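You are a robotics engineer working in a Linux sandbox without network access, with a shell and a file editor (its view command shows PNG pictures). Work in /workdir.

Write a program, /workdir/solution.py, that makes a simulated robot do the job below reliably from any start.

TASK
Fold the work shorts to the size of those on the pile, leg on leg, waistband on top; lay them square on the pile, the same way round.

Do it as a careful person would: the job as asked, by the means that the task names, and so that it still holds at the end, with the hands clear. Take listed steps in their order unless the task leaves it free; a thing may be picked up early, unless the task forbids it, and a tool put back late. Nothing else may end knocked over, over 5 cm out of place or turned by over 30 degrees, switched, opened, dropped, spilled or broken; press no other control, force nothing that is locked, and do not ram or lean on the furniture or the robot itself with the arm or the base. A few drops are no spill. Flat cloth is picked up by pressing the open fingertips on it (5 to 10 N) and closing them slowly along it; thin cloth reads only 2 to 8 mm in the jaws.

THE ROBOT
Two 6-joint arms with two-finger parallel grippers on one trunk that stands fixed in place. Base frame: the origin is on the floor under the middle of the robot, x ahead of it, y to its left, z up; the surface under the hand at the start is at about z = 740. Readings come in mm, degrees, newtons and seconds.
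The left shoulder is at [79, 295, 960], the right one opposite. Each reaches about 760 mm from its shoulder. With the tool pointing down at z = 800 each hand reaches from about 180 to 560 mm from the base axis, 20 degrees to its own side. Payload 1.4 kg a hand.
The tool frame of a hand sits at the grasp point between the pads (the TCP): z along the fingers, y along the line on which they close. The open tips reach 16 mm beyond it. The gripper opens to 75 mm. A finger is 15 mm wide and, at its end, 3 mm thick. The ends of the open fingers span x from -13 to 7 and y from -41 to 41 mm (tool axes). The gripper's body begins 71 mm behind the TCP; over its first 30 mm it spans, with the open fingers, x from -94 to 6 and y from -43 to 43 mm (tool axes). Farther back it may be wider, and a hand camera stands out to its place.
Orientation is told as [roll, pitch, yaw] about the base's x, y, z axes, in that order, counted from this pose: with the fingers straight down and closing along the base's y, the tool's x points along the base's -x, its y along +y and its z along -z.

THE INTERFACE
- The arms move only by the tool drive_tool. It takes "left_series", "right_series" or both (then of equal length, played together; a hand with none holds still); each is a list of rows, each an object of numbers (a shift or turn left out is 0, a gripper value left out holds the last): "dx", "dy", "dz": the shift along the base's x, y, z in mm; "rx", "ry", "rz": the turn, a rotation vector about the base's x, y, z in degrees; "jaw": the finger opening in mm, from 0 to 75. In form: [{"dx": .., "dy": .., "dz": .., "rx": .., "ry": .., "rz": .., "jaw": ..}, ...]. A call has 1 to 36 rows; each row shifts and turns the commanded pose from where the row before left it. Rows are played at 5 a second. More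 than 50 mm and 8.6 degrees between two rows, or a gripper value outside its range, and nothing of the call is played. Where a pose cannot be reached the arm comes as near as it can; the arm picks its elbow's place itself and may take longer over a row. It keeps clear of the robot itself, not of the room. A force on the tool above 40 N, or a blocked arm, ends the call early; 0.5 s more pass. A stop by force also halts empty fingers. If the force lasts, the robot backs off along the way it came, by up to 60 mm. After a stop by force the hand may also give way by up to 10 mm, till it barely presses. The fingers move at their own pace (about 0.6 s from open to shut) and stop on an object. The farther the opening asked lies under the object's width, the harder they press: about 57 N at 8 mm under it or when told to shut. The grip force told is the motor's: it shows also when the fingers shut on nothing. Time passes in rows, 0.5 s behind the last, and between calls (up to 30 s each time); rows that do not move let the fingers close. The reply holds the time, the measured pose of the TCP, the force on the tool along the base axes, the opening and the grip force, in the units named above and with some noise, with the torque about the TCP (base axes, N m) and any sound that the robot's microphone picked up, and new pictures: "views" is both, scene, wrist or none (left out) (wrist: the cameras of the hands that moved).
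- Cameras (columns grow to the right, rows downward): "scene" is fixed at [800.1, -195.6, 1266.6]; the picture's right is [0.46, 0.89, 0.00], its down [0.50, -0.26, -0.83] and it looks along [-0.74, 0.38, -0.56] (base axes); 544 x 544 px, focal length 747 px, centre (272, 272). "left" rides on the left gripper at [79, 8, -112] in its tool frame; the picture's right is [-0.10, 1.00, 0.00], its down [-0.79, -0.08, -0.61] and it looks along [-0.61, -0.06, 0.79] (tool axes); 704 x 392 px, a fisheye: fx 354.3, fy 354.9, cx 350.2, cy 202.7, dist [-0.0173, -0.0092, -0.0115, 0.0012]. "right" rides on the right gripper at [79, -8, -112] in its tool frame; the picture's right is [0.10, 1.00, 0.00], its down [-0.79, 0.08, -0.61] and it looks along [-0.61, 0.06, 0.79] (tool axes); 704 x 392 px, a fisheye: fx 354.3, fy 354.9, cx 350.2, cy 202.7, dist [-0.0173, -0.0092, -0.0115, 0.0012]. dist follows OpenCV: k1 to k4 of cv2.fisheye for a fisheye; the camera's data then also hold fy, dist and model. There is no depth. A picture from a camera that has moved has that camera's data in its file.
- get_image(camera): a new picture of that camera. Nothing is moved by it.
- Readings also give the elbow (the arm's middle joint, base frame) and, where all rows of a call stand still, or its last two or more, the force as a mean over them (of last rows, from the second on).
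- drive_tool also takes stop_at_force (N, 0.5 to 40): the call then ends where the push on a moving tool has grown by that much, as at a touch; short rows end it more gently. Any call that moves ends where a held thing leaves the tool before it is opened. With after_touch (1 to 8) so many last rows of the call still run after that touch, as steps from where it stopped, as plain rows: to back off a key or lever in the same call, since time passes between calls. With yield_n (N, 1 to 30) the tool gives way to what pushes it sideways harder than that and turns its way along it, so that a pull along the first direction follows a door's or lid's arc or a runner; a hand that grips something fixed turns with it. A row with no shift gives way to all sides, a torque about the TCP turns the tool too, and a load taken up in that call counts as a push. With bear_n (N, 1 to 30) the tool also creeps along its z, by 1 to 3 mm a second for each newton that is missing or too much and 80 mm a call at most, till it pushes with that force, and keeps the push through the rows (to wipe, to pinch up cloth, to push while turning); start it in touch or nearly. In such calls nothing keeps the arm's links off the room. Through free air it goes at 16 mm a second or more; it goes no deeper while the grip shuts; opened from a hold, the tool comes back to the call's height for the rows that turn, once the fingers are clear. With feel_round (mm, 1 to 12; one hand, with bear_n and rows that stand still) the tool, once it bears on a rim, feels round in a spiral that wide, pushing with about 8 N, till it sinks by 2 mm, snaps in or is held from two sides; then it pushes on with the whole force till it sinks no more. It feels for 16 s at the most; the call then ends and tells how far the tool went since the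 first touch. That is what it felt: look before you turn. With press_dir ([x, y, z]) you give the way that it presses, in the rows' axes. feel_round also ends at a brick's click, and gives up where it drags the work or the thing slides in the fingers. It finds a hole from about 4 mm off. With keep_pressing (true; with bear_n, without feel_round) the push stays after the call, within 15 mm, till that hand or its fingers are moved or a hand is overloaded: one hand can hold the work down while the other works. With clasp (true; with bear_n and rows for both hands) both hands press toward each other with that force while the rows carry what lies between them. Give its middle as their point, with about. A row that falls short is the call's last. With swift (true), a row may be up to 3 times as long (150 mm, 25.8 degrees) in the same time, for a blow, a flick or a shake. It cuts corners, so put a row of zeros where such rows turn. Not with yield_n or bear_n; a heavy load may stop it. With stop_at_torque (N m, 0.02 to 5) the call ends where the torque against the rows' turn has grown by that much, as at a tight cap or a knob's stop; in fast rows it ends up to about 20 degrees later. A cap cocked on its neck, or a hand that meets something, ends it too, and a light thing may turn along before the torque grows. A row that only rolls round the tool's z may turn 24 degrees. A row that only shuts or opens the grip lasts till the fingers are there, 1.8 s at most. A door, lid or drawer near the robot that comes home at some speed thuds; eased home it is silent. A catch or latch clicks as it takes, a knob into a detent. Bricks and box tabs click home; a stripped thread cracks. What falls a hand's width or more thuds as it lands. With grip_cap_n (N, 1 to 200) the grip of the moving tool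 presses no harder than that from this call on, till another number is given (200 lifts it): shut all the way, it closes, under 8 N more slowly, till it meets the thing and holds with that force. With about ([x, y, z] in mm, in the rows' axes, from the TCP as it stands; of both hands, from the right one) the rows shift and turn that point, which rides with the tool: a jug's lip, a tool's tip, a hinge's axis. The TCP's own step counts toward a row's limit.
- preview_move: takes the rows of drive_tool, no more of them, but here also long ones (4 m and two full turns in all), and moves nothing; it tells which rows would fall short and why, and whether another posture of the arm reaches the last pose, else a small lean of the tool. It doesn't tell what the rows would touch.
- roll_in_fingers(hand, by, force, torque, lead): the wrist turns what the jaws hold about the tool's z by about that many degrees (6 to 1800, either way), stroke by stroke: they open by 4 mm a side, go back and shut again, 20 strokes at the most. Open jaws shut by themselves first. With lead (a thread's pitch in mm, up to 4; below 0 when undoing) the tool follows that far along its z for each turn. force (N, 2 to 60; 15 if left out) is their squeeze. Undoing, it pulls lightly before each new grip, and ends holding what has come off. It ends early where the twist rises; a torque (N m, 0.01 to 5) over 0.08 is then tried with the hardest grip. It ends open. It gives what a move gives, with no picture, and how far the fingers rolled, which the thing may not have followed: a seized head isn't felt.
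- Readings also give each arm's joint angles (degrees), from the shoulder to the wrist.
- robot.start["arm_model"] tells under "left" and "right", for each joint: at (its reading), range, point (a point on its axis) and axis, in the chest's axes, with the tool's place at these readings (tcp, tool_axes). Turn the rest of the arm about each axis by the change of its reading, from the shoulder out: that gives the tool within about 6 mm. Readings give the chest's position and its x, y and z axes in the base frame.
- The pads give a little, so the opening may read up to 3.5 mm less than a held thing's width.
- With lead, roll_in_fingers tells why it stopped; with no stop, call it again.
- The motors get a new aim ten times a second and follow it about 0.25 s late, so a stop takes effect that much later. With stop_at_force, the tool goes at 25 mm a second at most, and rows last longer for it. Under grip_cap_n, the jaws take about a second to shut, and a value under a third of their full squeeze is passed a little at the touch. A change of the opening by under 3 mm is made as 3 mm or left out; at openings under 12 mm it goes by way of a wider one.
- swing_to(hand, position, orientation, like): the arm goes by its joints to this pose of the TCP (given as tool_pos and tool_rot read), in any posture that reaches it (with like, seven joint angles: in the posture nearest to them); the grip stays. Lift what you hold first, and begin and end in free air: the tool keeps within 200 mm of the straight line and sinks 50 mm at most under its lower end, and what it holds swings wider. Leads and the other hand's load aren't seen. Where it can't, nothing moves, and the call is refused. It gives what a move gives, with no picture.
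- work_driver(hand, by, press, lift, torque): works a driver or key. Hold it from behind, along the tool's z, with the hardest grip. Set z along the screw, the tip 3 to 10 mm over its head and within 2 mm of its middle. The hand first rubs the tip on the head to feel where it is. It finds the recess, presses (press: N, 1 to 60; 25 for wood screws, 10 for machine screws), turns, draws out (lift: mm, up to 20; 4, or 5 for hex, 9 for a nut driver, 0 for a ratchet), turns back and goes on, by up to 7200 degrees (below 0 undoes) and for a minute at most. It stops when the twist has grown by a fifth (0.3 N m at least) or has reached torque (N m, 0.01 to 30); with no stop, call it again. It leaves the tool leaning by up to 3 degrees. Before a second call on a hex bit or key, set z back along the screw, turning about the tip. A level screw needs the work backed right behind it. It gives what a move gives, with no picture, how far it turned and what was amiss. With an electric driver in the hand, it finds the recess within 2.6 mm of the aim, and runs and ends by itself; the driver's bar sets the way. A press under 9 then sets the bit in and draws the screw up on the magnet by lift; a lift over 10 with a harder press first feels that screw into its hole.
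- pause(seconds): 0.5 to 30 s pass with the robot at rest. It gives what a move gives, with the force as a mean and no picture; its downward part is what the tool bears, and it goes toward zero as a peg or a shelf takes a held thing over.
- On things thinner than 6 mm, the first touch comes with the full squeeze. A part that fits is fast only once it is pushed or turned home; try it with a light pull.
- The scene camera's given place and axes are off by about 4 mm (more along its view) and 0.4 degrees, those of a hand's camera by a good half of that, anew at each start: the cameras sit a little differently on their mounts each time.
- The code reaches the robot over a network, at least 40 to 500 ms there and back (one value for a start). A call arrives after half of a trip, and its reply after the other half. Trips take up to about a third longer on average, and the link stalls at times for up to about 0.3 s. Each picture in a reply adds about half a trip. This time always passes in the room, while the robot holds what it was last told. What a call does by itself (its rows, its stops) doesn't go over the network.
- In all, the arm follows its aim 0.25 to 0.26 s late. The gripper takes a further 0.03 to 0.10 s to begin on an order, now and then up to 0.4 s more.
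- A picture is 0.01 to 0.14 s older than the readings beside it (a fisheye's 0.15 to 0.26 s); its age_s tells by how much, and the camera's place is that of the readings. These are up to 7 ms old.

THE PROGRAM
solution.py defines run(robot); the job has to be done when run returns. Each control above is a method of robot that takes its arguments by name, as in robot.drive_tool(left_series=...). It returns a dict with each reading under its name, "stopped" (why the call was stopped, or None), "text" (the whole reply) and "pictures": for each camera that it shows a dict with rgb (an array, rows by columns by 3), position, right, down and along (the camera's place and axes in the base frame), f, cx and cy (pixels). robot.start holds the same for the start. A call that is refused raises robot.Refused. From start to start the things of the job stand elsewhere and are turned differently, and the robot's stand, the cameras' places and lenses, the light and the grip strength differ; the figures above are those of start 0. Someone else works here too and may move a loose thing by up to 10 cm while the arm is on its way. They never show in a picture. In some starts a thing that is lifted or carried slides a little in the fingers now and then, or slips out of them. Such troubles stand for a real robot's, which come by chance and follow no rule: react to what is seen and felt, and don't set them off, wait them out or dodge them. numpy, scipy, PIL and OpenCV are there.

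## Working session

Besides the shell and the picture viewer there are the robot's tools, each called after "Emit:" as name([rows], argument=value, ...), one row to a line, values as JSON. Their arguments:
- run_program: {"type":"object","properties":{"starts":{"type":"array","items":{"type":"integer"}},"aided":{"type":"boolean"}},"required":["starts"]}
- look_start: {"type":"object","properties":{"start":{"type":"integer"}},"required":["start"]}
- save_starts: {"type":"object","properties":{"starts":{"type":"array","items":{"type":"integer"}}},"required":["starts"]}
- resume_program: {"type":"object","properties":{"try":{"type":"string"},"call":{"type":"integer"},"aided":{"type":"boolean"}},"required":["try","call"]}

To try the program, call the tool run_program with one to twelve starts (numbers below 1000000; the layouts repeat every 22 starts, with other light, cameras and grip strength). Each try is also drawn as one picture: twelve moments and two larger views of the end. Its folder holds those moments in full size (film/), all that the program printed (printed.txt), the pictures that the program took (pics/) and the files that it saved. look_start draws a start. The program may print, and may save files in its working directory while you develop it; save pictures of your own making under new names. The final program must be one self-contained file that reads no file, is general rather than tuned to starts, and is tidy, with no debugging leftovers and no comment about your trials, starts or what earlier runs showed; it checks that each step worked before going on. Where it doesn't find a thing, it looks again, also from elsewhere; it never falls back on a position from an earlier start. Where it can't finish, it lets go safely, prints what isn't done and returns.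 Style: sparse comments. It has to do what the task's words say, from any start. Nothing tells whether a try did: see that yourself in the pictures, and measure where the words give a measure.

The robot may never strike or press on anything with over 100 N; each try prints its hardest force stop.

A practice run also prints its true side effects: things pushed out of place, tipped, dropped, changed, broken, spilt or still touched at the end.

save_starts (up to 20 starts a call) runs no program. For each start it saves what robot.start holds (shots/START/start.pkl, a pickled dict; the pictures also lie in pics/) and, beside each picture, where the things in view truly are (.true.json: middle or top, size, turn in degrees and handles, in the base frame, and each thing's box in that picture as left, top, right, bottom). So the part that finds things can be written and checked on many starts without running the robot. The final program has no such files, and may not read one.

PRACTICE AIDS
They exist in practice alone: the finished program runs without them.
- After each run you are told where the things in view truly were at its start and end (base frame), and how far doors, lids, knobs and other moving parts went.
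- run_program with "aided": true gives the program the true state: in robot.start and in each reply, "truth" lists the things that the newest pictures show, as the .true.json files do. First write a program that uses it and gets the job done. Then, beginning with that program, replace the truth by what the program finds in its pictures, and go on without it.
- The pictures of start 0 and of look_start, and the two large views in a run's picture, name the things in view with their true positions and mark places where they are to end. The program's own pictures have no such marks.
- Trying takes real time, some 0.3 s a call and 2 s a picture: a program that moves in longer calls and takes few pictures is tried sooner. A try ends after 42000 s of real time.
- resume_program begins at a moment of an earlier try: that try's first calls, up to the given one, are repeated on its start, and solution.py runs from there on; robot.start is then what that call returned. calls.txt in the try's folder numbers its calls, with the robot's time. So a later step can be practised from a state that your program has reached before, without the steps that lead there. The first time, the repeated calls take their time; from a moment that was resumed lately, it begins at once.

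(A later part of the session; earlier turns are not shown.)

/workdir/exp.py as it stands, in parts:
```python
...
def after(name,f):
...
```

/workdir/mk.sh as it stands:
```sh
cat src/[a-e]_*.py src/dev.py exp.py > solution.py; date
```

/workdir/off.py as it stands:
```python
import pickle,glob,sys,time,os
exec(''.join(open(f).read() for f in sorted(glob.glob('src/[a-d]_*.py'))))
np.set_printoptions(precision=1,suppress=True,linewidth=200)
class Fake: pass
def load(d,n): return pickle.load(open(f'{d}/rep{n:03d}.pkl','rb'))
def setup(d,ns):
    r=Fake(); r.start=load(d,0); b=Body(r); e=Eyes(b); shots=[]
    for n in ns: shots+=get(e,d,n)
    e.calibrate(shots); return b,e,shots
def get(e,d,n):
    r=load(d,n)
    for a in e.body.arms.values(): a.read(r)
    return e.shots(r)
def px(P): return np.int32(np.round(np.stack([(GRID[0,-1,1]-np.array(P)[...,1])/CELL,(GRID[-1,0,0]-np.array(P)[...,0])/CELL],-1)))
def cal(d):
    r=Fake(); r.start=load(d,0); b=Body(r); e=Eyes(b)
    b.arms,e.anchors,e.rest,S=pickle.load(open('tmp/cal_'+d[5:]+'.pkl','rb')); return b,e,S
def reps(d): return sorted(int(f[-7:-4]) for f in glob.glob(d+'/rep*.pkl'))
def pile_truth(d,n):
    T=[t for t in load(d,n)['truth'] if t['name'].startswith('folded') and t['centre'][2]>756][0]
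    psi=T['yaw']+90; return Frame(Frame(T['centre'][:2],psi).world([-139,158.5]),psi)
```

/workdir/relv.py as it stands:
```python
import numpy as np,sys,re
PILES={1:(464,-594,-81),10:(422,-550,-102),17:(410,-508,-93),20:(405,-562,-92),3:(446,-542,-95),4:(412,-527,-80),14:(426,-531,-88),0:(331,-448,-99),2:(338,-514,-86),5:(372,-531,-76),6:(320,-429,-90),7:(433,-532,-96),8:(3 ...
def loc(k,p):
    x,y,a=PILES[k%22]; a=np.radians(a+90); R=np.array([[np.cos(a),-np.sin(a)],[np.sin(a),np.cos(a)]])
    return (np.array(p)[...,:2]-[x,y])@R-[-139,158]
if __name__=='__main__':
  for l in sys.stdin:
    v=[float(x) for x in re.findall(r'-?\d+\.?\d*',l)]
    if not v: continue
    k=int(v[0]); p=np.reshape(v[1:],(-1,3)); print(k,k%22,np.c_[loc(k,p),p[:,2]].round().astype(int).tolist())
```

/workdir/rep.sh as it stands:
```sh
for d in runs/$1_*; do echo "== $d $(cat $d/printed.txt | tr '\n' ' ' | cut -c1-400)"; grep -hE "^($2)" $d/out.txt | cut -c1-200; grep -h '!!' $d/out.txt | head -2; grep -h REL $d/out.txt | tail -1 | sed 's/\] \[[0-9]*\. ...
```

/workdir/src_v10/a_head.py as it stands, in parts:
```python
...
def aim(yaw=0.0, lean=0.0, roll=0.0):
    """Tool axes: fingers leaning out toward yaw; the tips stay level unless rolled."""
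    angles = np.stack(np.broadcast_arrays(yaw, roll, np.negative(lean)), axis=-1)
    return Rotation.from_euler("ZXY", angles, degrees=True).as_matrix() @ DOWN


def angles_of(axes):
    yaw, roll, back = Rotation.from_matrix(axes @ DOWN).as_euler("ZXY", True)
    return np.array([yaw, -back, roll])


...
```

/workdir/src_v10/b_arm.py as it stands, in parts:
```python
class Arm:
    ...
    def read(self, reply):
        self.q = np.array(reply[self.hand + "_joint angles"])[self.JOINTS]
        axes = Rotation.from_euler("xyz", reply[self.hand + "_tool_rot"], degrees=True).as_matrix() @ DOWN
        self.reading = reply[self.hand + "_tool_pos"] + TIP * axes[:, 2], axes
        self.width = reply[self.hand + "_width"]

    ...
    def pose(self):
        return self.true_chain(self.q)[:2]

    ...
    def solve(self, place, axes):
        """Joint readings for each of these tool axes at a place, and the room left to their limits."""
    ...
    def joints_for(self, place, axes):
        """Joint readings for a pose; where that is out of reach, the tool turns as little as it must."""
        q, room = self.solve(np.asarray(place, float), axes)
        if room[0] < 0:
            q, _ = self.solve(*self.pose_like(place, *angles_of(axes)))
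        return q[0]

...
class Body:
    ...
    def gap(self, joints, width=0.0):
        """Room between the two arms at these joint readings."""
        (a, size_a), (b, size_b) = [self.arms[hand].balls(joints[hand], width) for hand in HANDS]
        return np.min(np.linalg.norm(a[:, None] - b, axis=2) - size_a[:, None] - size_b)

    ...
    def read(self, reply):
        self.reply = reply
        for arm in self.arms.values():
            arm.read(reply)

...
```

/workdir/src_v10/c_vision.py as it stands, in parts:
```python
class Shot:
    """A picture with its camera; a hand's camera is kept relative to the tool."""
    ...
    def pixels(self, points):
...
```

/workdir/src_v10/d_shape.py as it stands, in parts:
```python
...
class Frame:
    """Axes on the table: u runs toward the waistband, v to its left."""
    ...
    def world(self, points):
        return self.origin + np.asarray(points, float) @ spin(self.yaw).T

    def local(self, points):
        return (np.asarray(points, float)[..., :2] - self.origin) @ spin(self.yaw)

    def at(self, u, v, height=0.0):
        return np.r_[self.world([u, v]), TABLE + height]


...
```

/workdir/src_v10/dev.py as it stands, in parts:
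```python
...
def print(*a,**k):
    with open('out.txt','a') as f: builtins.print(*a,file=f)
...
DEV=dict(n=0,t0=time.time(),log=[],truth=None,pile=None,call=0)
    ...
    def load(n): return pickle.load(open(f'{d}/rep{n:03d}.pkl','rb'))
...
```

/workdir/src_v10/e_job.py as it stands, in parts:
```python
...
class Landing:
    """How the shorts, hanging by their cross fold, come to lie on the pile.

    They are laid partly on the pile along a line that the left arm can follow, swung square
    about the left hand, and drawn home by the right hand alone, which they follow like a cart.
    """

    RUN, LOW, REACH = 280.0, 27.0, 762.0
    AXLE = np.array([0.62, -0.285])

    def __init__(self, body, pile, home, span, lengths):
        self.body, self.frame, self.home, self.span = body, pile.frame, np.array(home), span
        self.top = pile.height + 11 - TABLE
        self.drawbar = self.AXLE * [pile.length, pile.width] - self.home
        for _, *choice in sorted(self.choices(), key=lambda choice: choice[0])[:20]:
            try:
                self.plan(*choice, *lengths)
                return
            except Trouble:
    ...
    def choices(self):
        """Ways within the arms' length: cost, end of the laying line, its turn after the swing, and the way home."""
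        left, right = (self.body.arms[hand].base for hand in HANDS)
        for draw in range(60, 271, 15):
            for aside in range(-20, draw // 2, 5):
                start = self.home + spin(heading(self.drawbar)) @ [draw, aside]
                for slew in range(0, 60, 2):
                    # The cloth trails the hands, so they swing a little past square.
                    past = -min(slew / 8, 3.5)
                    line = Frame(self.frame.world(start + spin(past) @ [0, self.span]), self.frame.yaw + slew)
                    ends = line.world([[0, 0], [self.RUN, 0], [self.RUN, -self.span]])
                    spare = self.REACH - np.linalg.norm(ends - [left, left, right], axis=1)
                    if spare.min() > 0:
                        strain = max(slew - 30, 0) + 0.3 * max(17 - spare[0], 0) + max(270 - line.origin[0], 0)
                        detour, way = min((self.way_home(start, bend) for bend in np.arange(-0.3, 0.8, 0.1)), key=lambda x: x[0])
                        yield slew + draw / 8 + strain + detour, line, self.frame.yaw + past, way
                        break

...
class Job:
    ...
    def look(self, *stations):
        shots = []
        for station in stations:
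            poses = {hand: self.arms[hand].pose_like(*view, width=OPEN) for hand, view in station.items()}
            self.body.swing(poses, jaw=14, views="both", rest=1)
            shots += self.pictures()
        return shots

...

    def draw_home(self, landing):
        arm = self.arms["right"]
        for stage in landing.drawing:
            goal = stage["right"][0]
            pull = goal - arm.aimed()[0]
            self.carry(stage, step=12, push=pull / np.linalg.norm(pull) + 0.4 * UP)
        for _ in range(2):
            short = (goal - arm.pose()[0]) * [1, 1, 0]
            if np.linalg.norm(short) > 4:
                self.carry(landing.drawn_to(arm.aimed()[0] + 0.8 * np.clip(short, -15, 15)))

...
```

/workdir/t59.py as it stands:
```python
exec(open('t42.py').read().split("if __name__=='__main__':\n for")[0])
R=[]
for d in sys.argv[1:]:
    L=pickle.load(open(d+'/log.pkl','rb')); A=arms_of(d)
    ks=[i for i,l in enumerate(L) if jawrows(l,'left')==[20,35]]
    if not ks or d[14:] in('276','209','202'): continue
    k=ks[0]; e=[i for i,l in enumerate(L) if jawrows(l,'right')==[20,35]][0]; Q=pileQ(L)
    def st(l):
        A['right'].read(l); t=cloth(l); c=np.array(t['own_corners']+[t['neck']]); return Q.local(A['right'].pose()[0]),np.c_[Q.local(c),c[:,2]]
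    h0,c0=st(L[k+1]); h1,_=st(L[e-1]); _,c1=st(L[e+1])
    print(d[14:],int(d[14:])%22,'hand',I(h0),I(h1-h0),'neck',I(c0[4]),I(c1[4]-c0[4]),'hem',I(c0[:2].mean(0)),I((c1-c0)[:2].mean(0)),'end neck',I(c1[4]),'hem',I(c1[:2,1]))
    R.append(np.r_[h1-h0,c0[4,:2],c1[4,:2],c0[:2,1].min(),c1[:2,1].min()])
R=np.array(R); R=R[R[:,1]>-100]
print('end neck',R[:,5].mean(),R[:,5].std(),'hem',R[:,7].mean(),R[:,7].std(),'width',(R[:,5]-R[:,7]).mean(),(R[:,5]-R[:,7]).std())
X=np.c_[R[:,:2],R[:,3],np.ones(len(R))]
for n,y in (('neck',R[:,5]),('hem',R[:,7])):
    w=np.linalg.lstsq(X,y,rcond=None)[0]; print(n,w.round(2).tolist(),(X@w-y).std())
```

```bash
cd /workdir && cat > t60.py <<'E'
import sys,pickle,glob
exec(''.join(open(f).read() for f in sorted(glob.glob('src/[a-e]_*.py'))))
from relv import PILES
np.set_printoptions(precision=0,suppress=True,linewidth=200)
for k in (6,0,5,14,10,1,9,19):
    class R: start=pickle.load(open(f'shots/{k}/start.pkl','rb'))
    b=Body(R); a=b.arms['left']; s=Shot(R.start['pictures']['left'],a)
    class P: length=275; height=761; width=316
    c=np.array(PILES[k][:2])+[0,6]; y=PILES[k][2]+90-1.4; P.frame=Frame(Frame(c,y).world([-137.5,158]),y)
    L=Landing(b,P,[32,-258],205,(261,218)); pr=L.squaring[-1]['right']; qr=b.arms['right'].joints_for(*pr)
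    h=P.frame.local(pr[0]); neck=P.frame.at(*(h+[240,235]),5); mid=P.frame.at(*(h+[120,235]),15)
    print(k,'base',a.base,'lim',a.limits.T.tolist() if k==6 else '','hand',h,'neck',neck,'left',L.squaring[-1]['left'][0],angles_of(L.squaring[-1]['left'][1]))
    res=[]
    for x in range(300,560,40):
      for yy in range(-420,-50,30):
        for z in (860,900,940,980):
            place=np.array([x,yy,z],float); A=np.stack(np.meshgrid(np.arange(-70,31,10.),np.arange(-10,61,10.),np.arange(-60,61,10.)),-1).reshape(-1,3)
            ax=aim(*A.T); q,room=a.solve(place,ax); ok=room>5
            for an,X,qq in zip(A[ok],ax[ok],q[ok]):
                s.place,s.axes=place+X@s.mount[0],X@s.mount[1]; p=s.pixels(np.array([neck,mid]))
                if (p<[50,40]).any() or (p>[654,352]).any() or any(abs(u-350)<30+(v-140)*.6 for u,v in p): continue
                d=P.frame.local(s.place)-P.frame.local(neck); res.append((abs(d[1])/(s.place[2]-745)+abs(d[0])/2000,place,an,qq,s.place,p))
    res.sort(key=lambda r:r[0]); n=0
    for r in res:
        g=b.gap({'left':r[3],'right':qr},14)
        if g>60:
            print('   ',round(r[0],2),*r[1:5],r[5].ravel(),round(g)); n+=1
            if n>2: break
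E
python3 t60.py
```

```text
6 base [ 60. 300.] lim [[-146.0, 171.0], [-86.0, 116.0], [4.0, 173.0], [-86.0, 86.0], [4.0, 176.0], [-116.0, 116.0]] hand [  89. -189.] neck [ 517. -223.  745.] left [ 276. -247.  799.] [-91.  46.  17.]
    0.09 [ 460. -270.  900.] [ 20.  10. -50.] [50. 63. 44. 22. 85. 77.] [ 333. -219.  965.] [528. 154. 619.  50.] 141
    0.1 [ 460. -270.  860.] [ 20.  10. -50.] [50. 64. 50. 15. 85. 77.] [ 333. -219.  925.] [504. 179. 606.  67.] 135
    0.1 [ 460. -270.  900.] [ 30.   0. -50.] [49. 63. 43. 24. 82. 83.] [ 338. -221.  975.] [517. 175. 616.  79.] 147
0 base [ 60. 300.] lim  hand [  70. -212.] neck [ 534. -295.  745.] left [ 299. -282.  799.] [-102.   46.   35.]
    0.09 [ 500. -300.  860.] [ 30.  10. -60.] [51. 73. 41.  5. 92. 85.] [ 361. -264.  908.] [494. 126. 636.  55.] 150
    0.12 [ 460. -330.  860.] [-20.  50. -60.] [ 54.  72.  51. -14.  88.  65.] [ 326. -259.  862.] [552. 158. 644.  78.] 137
    0.12 [ 460. -330.  860.] [-30.  60. -60.] [ 54.  72.  55. -22.  88.  63.] [ 328. -256.  849.] [566. 155. 652.  74.] 146
5 base [ 60. 300.] lim  hand [  99. -177.] neck [ 521. -270.  745.] left [ 295. -352.  799.] [-78.  49.  23.]
    0.11 [ 460. -330.  900.] [ 30.  20. -60.] [ 59.  70.  38.  12. 109.  89.] [ 314. -317.  938.] [542. 162. 637.  83.] 136
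    0.11 [ 460. -330.  860.] [ 30.  20. -60.] [ 59.  73.  41.   5. 109.  89.] [ 314. -317.  898.] [510. 186. 611. 106.] 132
    0.12 [ 460. -330.  900.] [ 20.  30. -60.] [ 59.  69.  41.   7. 111.  84.] [ 312. -315.  927.] [555. 150. 644.  65.] 134
14 base [ 60. 300.] lim  hand [  70. -212.] neck [ 597. -342.  745.] left [ 370. -375.  799.] [-93.  49.  59.]
    0.18 [ 420. -330.  940.] [ 30.  30. -60.] [ 66.  64.  41.  17. 125.  93.] [ 271. -341.  967.] [463.  75. 525.  40.] 110
    0.18 [ 420. -360.  900.] [ 10.  40. -60.] [ 65.  72.  38.   5. 116.  81.] [ 270. -342.  915.] [483. 130. 533.  93.] 102
    0.19 [ 380. -360.  940.] [ 20.  30. -60.] [ 68.  64.  42.  14. 118.  89.] [ 232. -345.  967.] [477. 133. 525. 101.] 72
10 base [ 60. 300.] lim  hand [  89. -189.] neck [ 656. -390.  745.] left [ 428. -366.  799.] [-107.   49.   59.]
    0.18 [ 460. -360.  900.] [-20.  60. -60.] [ 59.  76.  38.  -9. 102.  66.] [ 318. -310.  889.] [505. 109. 544.  81.] 104
    0.18 [ 460. -360.  860.] [-20.  60. -60.] [ 59.  80.  38. -13. 102.  66.] [ 318. -310.  849.] [475. 129. 505. 109.] 113
    0.19 [ 460. -330.  900.] [  0.  50. -60.] [ 60.  67.  51.  -8. 113.  74.] [ 310. -308.  902.] [450.  67. 493.  41.] 102
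1 base [ 60. 300.] lim  hand [ 135. -110.] neck [ 662. -276.  745.] left [ 440. -336.  799.] [-86.  49.  59.]
    0.19 [ 500. -300.  900.] [ 30.  30. -60.] [ 57.  70.  39.  10. 118.  88.] [ 352. -311.  928.] [460. 119. 518.  79.] 105
    0.2 [ 420. -300.  900.] [ 10.  60. -60.] [ 68.  61.  65. -13. 139.  81.] [ 272. -328.  889.] [462.  73. 492.  53.] 122
    0.2 [ 500. -300.  860.] [ 30.  30. -60.] [ 57.  73.  42.   4. 118.  88.] [ 352. -311.  888.] [429. 137. 480. 102.] 104
9 base [ 60. 300.] lim  hand [137. -92.] neck [ 699. -313.  745.] left [ 470. -326.  799.] [-98.  46.  53.]
    0.18 [ 500. -300.  900.] [ 30.  20. -60.] [ 54.  69.  41.   9. 105.  87.] [ 354. -287.  939.] [429. 131. 482. 103.] 105
    0.18 [ 500. -300.  860.] [ 30.  20. -60.] [ 54.  72.  45.   3. 105.  87.] [ 354. -287.  899.] [400. 147. 446. 122.] 101
    0.18 [ 500. -270.  860.] [ 30.  30. -50.] [ 56.  70.  39.  19. 117.  87.] [ 354. -286.  898.] [353.  86. 396.  54.] 97
19 base [ 60. 300.] lim  hand [  70. -212.] neck [ 569. -424.  745.] left [ 343. -385.  799.] [-111.   46.   47.]
    0.17 [ 380. -360.  980.] [ 10.  30. -60.] [ 65.  61.  39.  17. 107.  82.] [ 237. -319. 1007.] [485.  79. 543.  48.] 89
    0.17 [ 380. -360.  940.] [ 10.  30. -60.] [ 65.  61.  47.   8. 107.  82.] [ 237. -319.  967.] [462.  93. 517.  62.] 92
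    0.17 [ 380. -360.  900.] [ 10.  30. -60.] [ 65.  64.  52.   1. 107.  82.] [ 237. -319.  927.] [435. 108. 486.  79.] 96
```

```bash
cd /workdir && python3 - <<'E'
def sub(f,a,b):
    s=open(f).read(); assert s.count(a)==1,(f,a); open(f,'w').write(s.replace(a,b))
j='src/e_job.py'
sub(j,"""        for stage in landing.drawing:
            goal""","""        for stage in landing.drawing:
            self.watch()
            goal""")
sub(j,"""    def draw_home(self, landing):
""","""    def watch(self):
        frame = self.pile.frame
        seam = frame.world(frame.local(self.arms["right"].pose()[0]) + [0, 240])
        return self.look({"left": ((450, max(seam[1], -320), 925), 20, 25, -58)})

    def draw_home(self, landing):
""")
sub(j,"""    AXLE = np.array([0.62, -0.285])
""","""    AXLE = np.array([0.62, -0.285])
    LEAST, MORE = 60, 0.0
""")
sub(j,"range(60, 271, 15)","range(self.LEAST, 271, 15)")
sub(j,"""                        yield slew""","""                        way = way + np.outer([0.5, 1, 0.5, 0], (self.home - start) * [-self.MORE, self.MORE])
                        yield slew""")
E
sed -i 's/p=getattr(job,.plan.,None)/p=None/' dry.py
V=1 N=1 python3 dry.py 14 | tail -24; N=1 python3 dry.py $(seq 0 21)
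```

```text
  play 2 pinch:948/fold_across:1095 gap 108 108 clear 44 wall 457 733 l [387. 178. 762.][-70.  46.  -0.] r [453. -18. 762.][-70.   0.  -0.]
  play 4 pinch:950/fold_across:1095 gap 107 107 clear 26 wall 457 733 l [387. 178. 744.][-70.  46.  -0.] r [453. -18. 744.][-70.   0.  -0.]
  play 3 pinch:951/fold_across:1095 gap 107 107 clear 26 wall 457 733 l [387. 178. 744.][-70.  46.  -0.] r [453. -18. 744.][-70.   0.  -0.]
  play 4 pinch:956/fold_across:1095 gap 99 100 clear 33 wall 457 733 l [387. 178. 774.][-70.  46.  -0.] r [453. -18. 774.][-70.   0.  -0.]
  play 24 carry:977/fold_across:1101 gap 88 88 clear 75 wall 449 529 l [ 517.    8. 1031.][-70.  46.  20.] r [ 587. -185. 1031.][-70.   0.  32.]
  play 10 carry:977/fold_across:1108 gap 94 111 clear 254 wall 240 308 l [ 609. -222. 1031.][-66.  55.  83.] r [ 720. -395. 1031.][-61.   3.  71.]
  play 14 fold_across:1110/persist:825 gap 87 87 clear 143 wall 153 224 l [ 474. -308.  896.][-65.  55.  59.] r [ 585. -481.  896.][-57.   0.  41.]
  play 10 fold_across:1111/persist:825 gap 78 96 clear 29 wall 89 162 l [ 373. -372.  799.][-61.  64.  11.] r [ 484. -546.  799.][-57.   0.  35.]
  play 14 fold_across:1112/persist:825 gap 85 90 clear 31 wall 83 162 l [ 373. -372.  799.][-93.  46.  53.] r [ 363. -578.  799.][-93.   0.  35.]
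  play 9 release:1139/fold_across:1113 gap 90 112 clear 51 wall 417 600 l [ 372. -282.  909.][-93.  46.  53.]
  play 20 look:840/watch:1120 gap 114 129 clear 87 wall 449 655 l [ 450. -320.  925.][ 20.  25. -58.]
  play 2 carry:977/draw_home:1128 gap 129 130 clear 99 wall 88 179 r [ 353. -590.  799.][-89.   0.  35.]
  play 1 look:840/watch:1120 gap 130 130 clear 145 wall 455 656 l [ 450. -320.  925.][ 20.  25. -58.]
  play 2 carry:977/draw_home:1128 gap 131 132 clear 99 wall 75 166 r [ 344. -601.  799.][-89.   0.  35.]
  play 1 look:840/watch:1120 gap 132 132 clear 145 wall 455 656 l [ 450. -320.  925.][ 20.  25. -58.]
  play 2 carry:977/draw_home:1128 gap 133 134 clear 99 wall 63 154 r [ 334. -613.  799.][-89.   0.  35.]
  play 1 look:840/watch:1120 gap 134 134 clear 145 wall 455 656 l [ 450. -320.  925.][ 20.  25. -58.]
  play 2 carry:977/draw_home:1128 gap 135 135 clear 99 wall 50 141 r [ 325. -624.  799.][-89.   0.  35.]
  play 8 release:1139/fold_across:1115 gap 136 140 clear 102 wall 48 138 r [ 290. -605.  909.][-89.   0.  35.]
  play 14 inspect:1143/run:820 gap 161 477 clear 154 wall 484 673 l [400. 150. 960.][-30.  10.  -0.]
  play 7 look:840/look_at_pile:853 gap 404 404 clear 165 wall 79 165 r [ 429. -405.  990.][-94. -19.  12.]
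  play 5 look:840/look_at_pile:853 gap 438 475 clear 241 wall 77 154 r [ 429. -575.  990.][-98. -13.  24.]
  play 14 inspect:1145/run:820 gap 200 200 clear 94 wall 111 184 r [ 330. -200.  990.][-0.  3. -0.]
START 14 [191. -22.] (426, -531, -88)
START 0 [190.  80.] (331, -448, -99)
START 1 [241. -68.] (464, -594, -81)
START 2 [190. -21.] (338, -514, -86)
START 3 [194. -25.] (446, -542, -95)
START 4 [189. -20.] (412, -527, -80)
START 5 [188. -23.] (372, -531, -76)
START 6 [192.  84.] (320, -429, -90)
START 7 [190. -19.] (433, -532, -96)
START 8 [187. -23.] (372, -511, -86)
START 9 [238. -70.] (437, -601, -93)
START 10 [188. -21.] (422, -550, -102)
START 11 [190. -67.] (457, -582, -79)
START 12 [190.  82.] (361, -455, -94)
START 13 [194. -26.] (429, -529, -85)
START 14 [191. -22.] (426, -531, -88)
START 15 [187. -22.] (315, -536, -96)
START 16 [189. -19.] (318, -520, -86)
START 17 [242.  31.] (410, -508, -93)
START 18 [189. -72.] (374, -576, -91)
START 19 [189. -18.] (350, -551, -106)
START 20 [189. -18.] (405, -562, -92)
START 21 [191. -17.] (396, -558, -82)
```

```bash
cd /workdir && cp exp_main.py exp.py && cat >> exp.py <<'E'
VAR={330:dict(LEAST=90,MORE=.45),332:dict(LEAST=90,MORE=-.45),333:dict(LEAST=90,MORE=.45),334:dict(LEAST=90,MORE=-.45),335:dict(MORE=-.6),338:dict(MORE=.6),340:dict(LEAST=90,MORE=.45),342:dict(LEAST=90),345:dict(LEAST=90,MORE=-.45)}
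_dh=Job.draw_home
def dh(s,l):
    _dh(s,l); s.watch()
Job.draw_home=dh
after('watch',lambda s,r:print('WATCH',DEV['call']))
E
sh mk.sh
```

```text
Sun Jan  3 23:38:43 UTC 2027
```

Emit:
run_program(starts=[330,331,332,333,334,335,338,339,340,341,342,345], aided=true)

```text
start 330: the program ran to its end; ended at 242 s after 76 calls; force stops 0; side effects: none; picture: runs/042_start330/film.png
truly, at the start (base frame, mm): work shorts middle [428.0, 80.0, 743.0], its own corners (two of the hem, then the upper outer ends) [[190.0, 397.0, 747.0], [190.0, -237.0, 746.0], [670.0, -118.0, 747.0], [669.0, 275.0, 751.0]], the middle of its top edge [670.0, 80.0, 742.0], 100% lying open; folded work shorts middle [331.0, -448.0, 764.0], turned -99.0 degrees; folded work shorts middle [337.0, -443.0, 748.0], turned -102.0 degrees
truly, at the end (base frame, mm): work shorts middle [320.0, -431.0, 783.0], its own corners (two of the hem, then the upper outer ends) [[367.0, -606.0, 782.0], [362.0, -607.0, 772.0], [450.0, -518.0, 791.0], [462.0, -496.0, 774.0]], the middle of its top edge [486.0, -329.0, 787.0], 30% lying open; folded work shorts middle [330.0, -448.0, 764.0], turned -99.0 degrees; folded work shorts middle [337.0, -443.0, 748.0], turned -102.0 degrees

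start 331: the program ran to its end; ended at 262 s after 89 calls; force stops 0; side effects: none; picture: runs/042_start331/film.png
truly, at the start (base frame, mm): work shorts middle [478.0, -70.0, 743.0], its own corners (two of the hem, then the upper outer ends) [[240.0, 247.0, 747.0], [240.0, -387.0, 746.0], [720.0, -268.0, 747.0], [719.0, 125.0, 751.0]], the middle of its top edge [720.0, -70.0, 742.0], 100% lying open
truly, at the end (base frame, mm): work shorts middle [453.0, -588.0, 781.0], its own corners (two of the hem, then the upper outer ends) [[566.0, -745.0, 777.0], [543.0, -751.0, 763.0], [600.0, -626.0, 795.0], [601.0, -621.0, 777.0]], the middle of its top edge [579.0, -437.0, 781.0], 31% lying open

start 332: the program ran to its end; ended at 214 s after 77 calls; force stops 0; side effects: none; picture: runs/042_start332/film.png
truly, at the start (base frame, mm): work shorts middle [428.0, -20.0, 743.0], its own corners (two of the hem, then the upper outer ends) [[190.0, 297.0, 747.0], [190.0, -337.0, 746.0], [670.0, -218.0, 747.0], [669.0, 175.0, 751.0]], the middle of its top edge [670.0, -20.0, 742.0], 100% lying open; folded work shorts middle [338.0, -514.0, 764.0], turned -86.0 degrees; folded work shorts middle [343.0, -507.0, 748.0], turned -88.0 degrees
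truly, at the end (base frame, mm): work shorts middle [312.0, -491.0, 781.0], its own corners (two of the hem, then the upper outer ends) [[454.0, -629.0, 775.0], [410.0, -647.0, 773.0], [461.0, -493.0, 787.0], [458.0, -527.0, 779.0]], the middle of its top edge [421.0, -348.0, 771.0], 31% lying open; folded work shorts middle [337.0, -514.0, 764.0], turned -86.0 degrees; folded work shorts middle [343.0, -508.0, 748.0], turned -88.0 degrees

start 333: the program ran to its end; ended at 230 s after 74 calls; force stops 0; side effects: none; picture: runs/042_start333/film.png
truly, at the start (base frame, mm): work shorts middle [428.0, -20.0, 743.0], its own corners (two of the hem, then the upper outer ends) [[190.0, 297.0, 747.0], [190.0, -337.0, 746.0], [670.0, -218.0, 747.0], [669.0, 175.0, 751.0]], the middle of its top edge [670.0, -20.0, 742.0], 100% lying open; folded work shorts middle [446.0, -542.0, 764.0], turned -95.0 degrees; folded work shorts middle [452.0, -537.0, 748.0], turned -98.0 degrees
truly, at the end (base frame, mm): work shorts middle [436.0, -539.0, 781.0], its own corners (two of the hem, then the upper outer ends) [[489.0, -727.0, 765.0], [464.0, -721.0, 755.0], [568.0, -613.0, 791.0], [564.0, -611.0, 776.0]], the middle of its top edge [594.0, -432.0, 778.0], 30% lying open; folded work shorts middle [446.0, -542.0, 764.0], turned -95.0 degrees; folded work shorts middle [452.0, -537.0, 748.0], turned -98.0 degrees

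start 334: the program ran to its end; ended at 231 s after 76 calls; force stops 0; side effects: none; picture: runs/042_start334/film.png
truly, at the start (base frame, mm): work shorts middle [428.0, -20.0, 743.0], its own corners (two of the hem, then the upper outer ends) [[190.0, 297.0, 747.0], [190.0, -337.0, 746.0], [670.0, -218.0, 747.0], [669.0, 175.0, 751.0]], the middle of its top edge [670.0, -20.0, 742.0], 100% lying open; folded work shorts middle [412.0, -527.0, 764.0], turned -80.0 degrees; folded work shorts middle [416.0, -520.0, 748.0], turned -82.0 degrees
truly, at the end (base frame, mm): work shorts middle [379.0, -500.0, 781.0], its own corners (two of the hem, then the upper outer ends) [[514.0, -640.0, 779.0], [497.0, -656.0, 773.0], [531.0, -514.0, 790.0], [525.0, -497.0, 775.0]], the middle of its top edge [476.0, -331.0, 788.0], 31% lying open; folded work shorts middle [411.0, -527.0, 764.0], turned -80.0 degrees; folded work shorts middle [416.0, -520.0, 748.0], turned -82.0 degrees

start 335: the program ran to its end; ended at 220 s after 74 calls; force stops 0; side effects: none; picture: runs/042_start335/film.png
truly, at the start (base frame, mm): work shorts middle [428.0, -20.0, 743.0], its own corners (two of the hem, then the upper outer ends) [[190.0, 297.0, 747.0], [190.0, -337.0, 746.0], [670.0, -218.0, 747.0], [669.0, 175.0, 751.0]], the middle of its top edge [670.0, -20.0, 742.0], 100% lying open
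truly, at the end (base frame, mm): work shorts middle [358.0, -520.0, 781.0], its own corners (two of the hem, then the upper outer ends) [[481.0, -681.0, 770.0], [465.0, -679.0, 766.0], [507.0, -536.0, 795.0], [507.0, -536.0, 775.0]], the middle of its top edge [464.0, -363.0, 776.0], 31% lying open; folded work shorts middle [372.0, -532.0, 764.0], turned -76.0 degrees; folded work shorts middle [376.0, -524.0, 748.0], turned -78.0 degrees

start 338: the program ran to its end; ended at 214 s after 74 calls; force stops 0; side effects: none; picture: runs/042_start338/film.png
truly, at the start (base frame, mm): work shorts middle [428.0, -20.0, 743.0], its own corners (two of the hem, then the upper outer ends) [[190.0, 297.0, 747.0], [190.0, -337.0, 746.0], [670.0, -218.0, 747.0], [669.0, 175.0, 751.0]], the middle of its top edge [670.0, -20.0, 742.0], 100% lying open
truly, at the end (base frame, mm): work shorts middle [368.0, -497.0, 782.0], its own corners (two of the hem, then the upper outer ends) [[460.0, -655.0, 762.0], [437.0, -666.0, 771.0], [508.0, -561.0, 791.0], [509.0, -555.0, 775.0]], the middle of its top edge [514.0, -374.0, 781.0], 30% lying open; folded work shorts middle [372.0, -511.0, 764.0], turned -86.0 degrees; folded work shorts middle [378.0, -504.0, 748.0], turned -89.0 degrees

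start 339: the program ran to its end; ended at 248 s after 89 calls; force stops 0; side effects: none; picture: runs/042_start339/film.png
truly, at the start (base frame, mm): work shorts middle [478.0, -70.0, 743.0], its own corners (two of the hem, then the upper outer ends) [[240.0, 247.0, 747.0], [240.0, -387.0, 746.0], [720.0, -268.0, 747.0], [719.0, 125.0, 751.0]], the middle of its top edge [720.0, -70.0, 742.0], 100% lying open; folded work shorts middle [437.0, -601.0, 764.0], turned -93.0 degrees; folded work shorts middle [443.0, -596.0, 748.0], turned -96.0 degrees
truly, at the end (base frame, mm): work shorts middle [428.0, -575.0, 781.0], its own corners (two of the hem, then the upper outer ends) [[507.0, -747.0, 770.0], [487.0, -756.0, 772.0], [571.0, -627.0, 794.0], [569.0, -616.0, 775.0]], the middle of its top edge [567.0, -435.0, 783.0], 31% lying open

start 340: the program ran to its end; ended at 239 s after 74 calls; force stops 0; side effects: none; picture: runs/042_start340/film.png
truly, at the start (base frame, mm): work shorts middle [428.0, -20.0, 743.0], its own corners (two of the hem, then the upper outer ends) [[190.0, 297.0, 747.0], [190.0, -337.0, 746.0], [670.0, -218.0, 747.0], [669.0, 175.0, 751.0]], the middle of its top edge [670.0, -20.0, 742.0], 100% lying open; folded work shorts middle [422.0, -550.0, 764.0], turned -102.0 degrees; folded work shorts middle [429.0, -545.0, 748.0], turned -105.0 degrees
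truly, at the end (base frame, mm): work shorts middle [424.0, -539.0, 781.0], its own corners (two of the hem, then the upper outer ends) [[458.0, -730.0, 775.0], [436.0, -725.0, 764.0], [550.0, -620.0, 799.0], [553.0, -619.0, 774.0]], the middle of its top edge [592.0, -442.0, 779.0], 30% lying open; folded work shorts middle [422.0, -550.0, 764.0], turned -102.0 degrees; folded work shorts middle [429.0, -545.0, 748.0], turned -105.0 degrees

start 341: the program ran to its end; ended at 261 s after 87 calls; force stops 0; side effects: none; picture: runs/042_start341/film.png
truly, at the start (base frame, mm): work shorts middle [428.0, -70.0, 743.0], its own corners (two of the hem, then the upper outer ends) [[190.0, 247.0, 747.0], [190.0, -387.0, 746.0], [670.0, -268.0, 747.0], [669.0, 125.0, 751.0]], the middle of its top edge [670.0, -70.0, 742.0], 100% lying open; folded work shorts middle [457.0, -582.0, 764.0], turned -79.0 degrees; folded work shorts middle [462.0, -575.0, 748.0], turned -82.0 degrees
truly, at the end (base frame, mm): work shorts middle [452.0, -577.0, 782.0], its own corners (two of the hem, then the upper outer ends) [[564.0, -724.0, 779.0], [535.0, -739.0, 764.0], [602.0, -614.0, 792.0], [593.0, -616.0, 774.0]], the middle of its top edge [579.0, -437.0, 773.0], 30% lying open

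start 342: the program ran to its end; ended at 218 s after 71 calls; force stops 0; side effects: none; picture: runs/042_start342/film.png
truly, at the start (base frame, mm): work shorts middle [428.0, 80.0, 743.0], its own corners (two of the hem, then the upper outer ends) [[190.0, 397.0, 747.0], [190.0, -237.0, 746.0], [670.0, -118.0, 747.0], [669.0, 275.0, 751.0]], the middle of its top edge [670.0, 80.0, 742.0], 100% lying open; folded work shorts middle [361.0, -455.0, 764.0], turned -94.0 degrees; folded work shorts middle [367.0, -449.0, 748.0], turned -96.0 degrees
truly, at the end (base frame, mm): work shorts middle [341.0, -431.0, 780.0], its own corners (two of the hem, then the upper outer ends) [[390.0, -632.0, 771.0], [327.0, -615.0, 762.0], [486.0, -476.0, 792.0], [507.0, -485.0, 778.0]], the middle of its top edge [501.0, -301.0, 776.0], 34% lying open; folded work shorts middle [360.0, -455.0, 764.0], turned -94.0 degrees; folded work shorts middle [367.0, -449.0, 748.0], turned -96.0 degrees

start 345: the program ran to its end; ended at 221 s after 75 calls; force stops 0; side effects: none; picture: runs/042_start345/film.png
truly, at the start (base frame, mm): work shorts middle [428.0, -20.0, 743.0], its own corners (two of the hem, then the upper outer ends) [[190.0, 297.0, 747.0], [190.0, -337.0, 746.0], [670.0, -218.0, 747.0], [669.0, 175.0, 751.0]], the middle of its top edge [670.0, -20.0, 742.0], 100% lying open
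truly, at the end (base frame, mm): work shorts middle [298.0, -503.0, 782.0], its own corners (two of the hem, then the upper outer ends) [[410.0, -646.0, 781.0], [378.0, -667.0, 772.0], [437.0, -569.0, 786.0], [430.0, -545.0, 774.0]], the middle of its top edge [434.0, -377.0, 793.0], 31% lying open; folded work shorts middle [315.0, -536.0, 764.0], turned -96.0 degrees; folded work shorts middle [321.0, -530.0, 748.0], turned -99.0 degrees
```

```bash
cd /workdir && ls runs/042_start330 && sh rep.sh 042 'HALF|OUT|Not|Once|WATCH' && python3 t59.py runs/042_*
```

```text
calls.txt
end.png
film
film.png
half.png
log.pkl
open.png
out.txt
pics
printed.txt
rep000.pkl
rep001.pkl
rep002.pkl
rep003.pkl
rep005.pkl
rep016.pkl
rep017.pkl
rep019.pkl
rep040.pkl
rep041.pkl
rep042.pkl
rep043.pkl
rep045.pkl
rep054.pkl
rep061.pkl
rep063.pkl
rep065.pkl
rep067.pkl
rep070.pkl
rep074.pkl
rep075.pkl
solution.py
== runs/042_start330 
HALF [163.1 148.4] 21.0 0.95 [  4.3 475.2] ([[29, -315], [2, -314], [477, -193], [472, -177], [460, -1]], 772.0)
WATCH 61
WATCH 63
WATCH 65
WATCH 67
WATCH 70
OUT [ 3.4  4.  -1.  -8.7] [ 320. -263.] 16.0 [57. 70.] [54.  3.] [  32.  -259.9]
REL [[200, -308], [195, -310], [268, -208], [277, -185], [274, -16]] 811.0 C [[3, -279], [200, -308], [274, -16], [23, -11]
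== runs/042_start331 
HALF [164.5 141.1] 21.1 1.0 [  2.3 481.2] ([[0, -309], [9, -314], [480, -183], [476, -180], [470, 5]], 767.0)
WATCH 73
WATCH 75
WATCH 77
WATCH 79
WATCH 83
OUT [ 0.8 -0.   2.5 10.1] [ 439. -340.] 30.0 [102. 149.] [71. 45.] [  32.  -261.6]
REL [[216, -323], [192, -325], [268, -211], [270, -206], [277, -21]] 799.0 C [[21, -13], [-3, -287], [216, -323], [277, -21]
== runs/042_start332 
HALF [171.6 155.2] 20.3 0.99 [ -1.4 472.5] ([[14, -291], [13, -316], [478, -170], [459, -196], [458, -18]], 773.0)
WATCH 60
WATCH 62
WATCH 64
WATCH 66
WATCH 69
OUT [ 28.2  -7.1  16.6 -14.2] [ 284. -337.] 10.0 [57. 70.] [ 3. 66.] [  32.  -258.6]
Not done: the folded shorts do not lie square on the pile (they reach 28 mm beyond its edge).
    !! left hand out of reach, approached as far as the arm can: row 1 (row 1: the arm can't take that pose from this posture; short by 0.0 mm and 3.0 degrees)
REL [[248, -281], [203, -296], [264, -146], [259, -179], [234, 2]] 799.0 C [[-20, -22], [9, -280], [248, -281], [233, 19]
== runs/042_start333 
HALF [161.1 151.8] 19.1 1.0 [  4.4 477.6] ([[7, -307], [7, -312], [481, -179], [467, -182], [468, -3]], 765.0)
WATCH 59
WATCH 61
WATCH 63
WATCH 65
WATCH 68
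OUT [12.9 -0.3  0.6 14.5] [ 429. -362.] 46.0 [57. 70.] [54.  3.] [  32.  -261.6]
REL [[198, -339], [173, -335], [267, -218], [263, -216], [277, -36]] 806.0 C [[-13, -279], [198, -339], [278, -33], [40, -13]
== runs/042_start334 
HALF [165.2 144.8] 21.3 1.0 [  3.3 479. ] ([[4, -305], [5, -317], [479, -188], [469, -182], [470, 0]], 764.0)
WATCH 60
WATCH 62
WATCH 64
WATCH 66
WATCH 69
OUT [ 25.9  -6.1  21.4 -11.5] [ 342. -355.] 16.0 [57. 70.] [ 3. 66.] [  32.  -260.1]
Not done: the folded shorts do not lie square on the pile (they reach 26 mm beyond its edge).
REL [[221, -287], [201, -300], [259, -166], [256, -148], [237, 24]] 811.0 C [[-3, -15], [2, -284], [221, -287], [237, 24]
== runs/042_start335 
HALF [163.8 147.8] 20.8 1.0 [  1.4 480.7] ([[4, -318], [3, -314], [479, -187], [474, -184], [464, -7]], 764.0)
WATCH 59
WATCH 61
WATCH 63
WATCH 65
WATCH 68
OUT [-0.4 -1.8  0.8  8.5] [ 275. -394.] 8.0 [38. 47.] [-4. 51.] [  32.  -261.3]
REL [[209, -329], [194, -323], [269, -195], [269, -195], [269, -16]] 801.0 C [[29, -6], [0, -275], [209, -329], [273, -15]
== runs/042_start338 
HALF [162.  151.5] 19.7 1.0 [  4.4 482.6] ([[-2, -303], [14, -319], [486, -184], [474, -187], [473, -5]], 772.0)
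WATCH 59
WATCH 61
WATCH 63
WATCH 65
WATCH 68
OUT [ 3.3  9.8 -0.1 -3.4] [ 307. -357.] 18.0 [38. 46.] [42. -5.] [  32.  -256.7]
REL [[217, -308], [193, -317], [271, -217], [273, -211], [290, -31]] 807.0 C [[0, -275], [217, -308], [290, -31], [36, -13]
== runs/042_start339 
HALF [173.8 151.5] 19.5 0.99 [  1.1 480.8] ([[-3, -301], [3, -315], [475, -183], [472, -182], [469, 4]], 765.0)
WATCH 73
WATCH 75
WATCH 77
WATCH 79
WATCH 83
OUT [-1.4  1.1 12.  -7.9] [ 471. -327.] 46.0 [103. 167.] [83. 33.] [  32.  -261.7]
REL [[216, -299], [197, -309], [274, -176], [272, -165], [260, 16]] 814.0 C [[4, -276], [221, -298], [260, 16], [26, -8]
== runs/042_start340 
HALF [168.9 146.1] 19.6 1.0 [  1.3 482.6] ([[2, -316], [11, -316], [481, -179], [471, -180], [460, 5]], 765.0)
WATCH 59
WATCH 61
WATCH 63
WATCH 65
WATCH 68
OUT [ 0.5 10.2  1.3  3.5] [ 439. -359.] 56.0 [63. 85.] [ 72. -13.] [  32.  -261.7]
REL [[212, -327], [189, -326], [279, -200], [281, -198], [283, -17]] 802.0 C [[2, -272], [212, -327], [283, -17], [37, -9]
== runs/042_start341 
HALF [167.2 147.5] 20.6 0.99 [  2.9 482.5] ([[-2, -299], [13, -324], [483, -184], [470, -185], [466, -4]], 765.0)
WATCH 72
WATCH 74
WATCH 76
WATCH 78
WATCH 81
OUT [1.6 5.9 1.6 9.4] [ 413. -357.] 26.0 [ 89. 121.] [62. 36.] [  32.  -257.4]
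REL [[217, -317], [186, -326], [275, -216], [266, -216], [287, -38]] 805.0 C [[37, -10], [-2, -276], [217, -317], [287, -36]
== runs/042_start342 
HALF [163.4 149. ] 21.4 1.0 [  3.8 477.6] ([[-1, -313], [42, -317], [463, -191], [476, -196], [473, -12]], 778.0)
WATCH 57
WATCH 59
WATCH 61
WATCH 63
WATCH 65
OUT [24.4  7.7 12.1 10. ] [ 338. -274.] 16.0 [57. 70.] [28. 35.] [  32. -261.]
REL [[181, -332], [117, -320], [266, -170], [288, -178], [269, 5]] 800.0 C [[-26, -268], [181, -332], [271, 10], [14, 1]
== runs/042_start345 
HALF [164.7 133.7] 22.5 1.0 [  3.5 479. ] ([[-4, -280], [3, -318], [479, -193], [468, -176], [467, -1]], 765.0)
WATCH 61
WATCH 63
WATCH 65
WATCH 67
WATCH 69
OUT [ 17.7  -8.6  11.2 -12.1] [ 305. -353.] 26.0 [58. 69.] [ 3. 66.] [  32.  -257.5]
REL [[245, -257], [215, -282], [264, -178], [254, -155], [241, 13]] 806.0 C [[-5, -10], [14, -289], [245, -257], [241, 13]
330 0 hand [92,-182] [-63,-67] neck [320,53,748] [-46,-69,39] hem [257,-244,773] [-59,-66,4] end neck [274,-16,787] hem [-308,-310]
331 1 hand [144,-98] [-109,-161] neck [369,149,750] [-92,-170,31] hem [310,-159,748] [-106,-166,22] end neck [277,-21,781] hem [-323,-325]
332 2 hand [94,-175] [-63,-74] neck [328,38,741] [-94,-37,30] hem [273,-241,758] [-48,-47,16] end neck [234,2,771] hem [-281,-296]
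333 3 hand [91,-181] [-64,-73] neck [327,36,742] [-50,-72,36] hem [249,-264,768] [-63,-72,-8] end neck [277,-36,778] hem [-339,-335]
334 4 hand [92,-178] [-62,-72] neck [318,70,751] [-81,-47,37] hem [266,-241,768] [-55,-52,8] end neck [237,24,788] hem [-287,-300]
335 5 hand [75,-204] [-41,-50] neck [316,13,744] [-47,-30,32] hem [235,-286,757] [-34,-41,11] end neck [269,-16,776] hem [-329,-323]
338 8 hand [74,-198] [-43,-47] neck [319,19,747] [-29,-50,34] hem [247,-264,762] [-42,-49,4] end neck [290,-31,781] hem [-308,-317]
339 9 hand [145,-79] [-110,-170] neck [350,189,750] [-90,-173,33] hem [302,-138,748] [-95,-166,24] end neck [260,16,783] hem [-299,-309]
340 10 hand [99,-164] [-68,-88] neck [334,74,744] [-51,-91,35] hem [265,-237,774] [-65,-90,-5] end neck [283,-17,779] hem [-327,-326]
341 11 hand [129,-121] [-95,-128] neck [368,100,744] [-82,-138,29] hem [295,-189,763] [-93,-132,8] end neck [287,-38,773] hem [-317,-326]
342 12 hand [98,-182] [-58,-72] neck [326,62,742] [-57,-56,34] hem [202,-264,777] [-53,-62,-10] end neck [269,5,776] hem [-332,-320]
345 15 hand [96,-174] [-59,-73] neck [329,50,748] [-89,-37,45] hem [280,-228,768] [-50,-42,8] end neck [241,13,793] hem [-257,-282]
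end neck -8.068025034163949 18.909843829178378 hem -314.57579596008804 18.01509706047031 width 306.5077709259241 15.474099055872745
neck [1.45, -0.41, 0.81, 10.24] 14.76299112292389
hem [-0.64, 0.56, 0.2, -322.99] 17.647210108871953
```

```bash
cd /workdir && cat > t61.py <<'E'
exec(open('off.py').read())
import re
rows=[]
for d in sys.argv[1:]:
    ns=[int(x) for x in re.findall(r'WATCH (\d+)',open(d+'/out.txt').read())]
    rows.append(np.hstack([load(d,n)['pictures']['left']['rgb'][:300,200:,::-1] for n in ns[::2]]))
cv2.imwrite('tmp/a.png',np.vstack(rows))
E
python3 t61.py runs/042_start330 runs/042_start333 runs/042_start335 runs/042_start339
```

```text
(no output)
```

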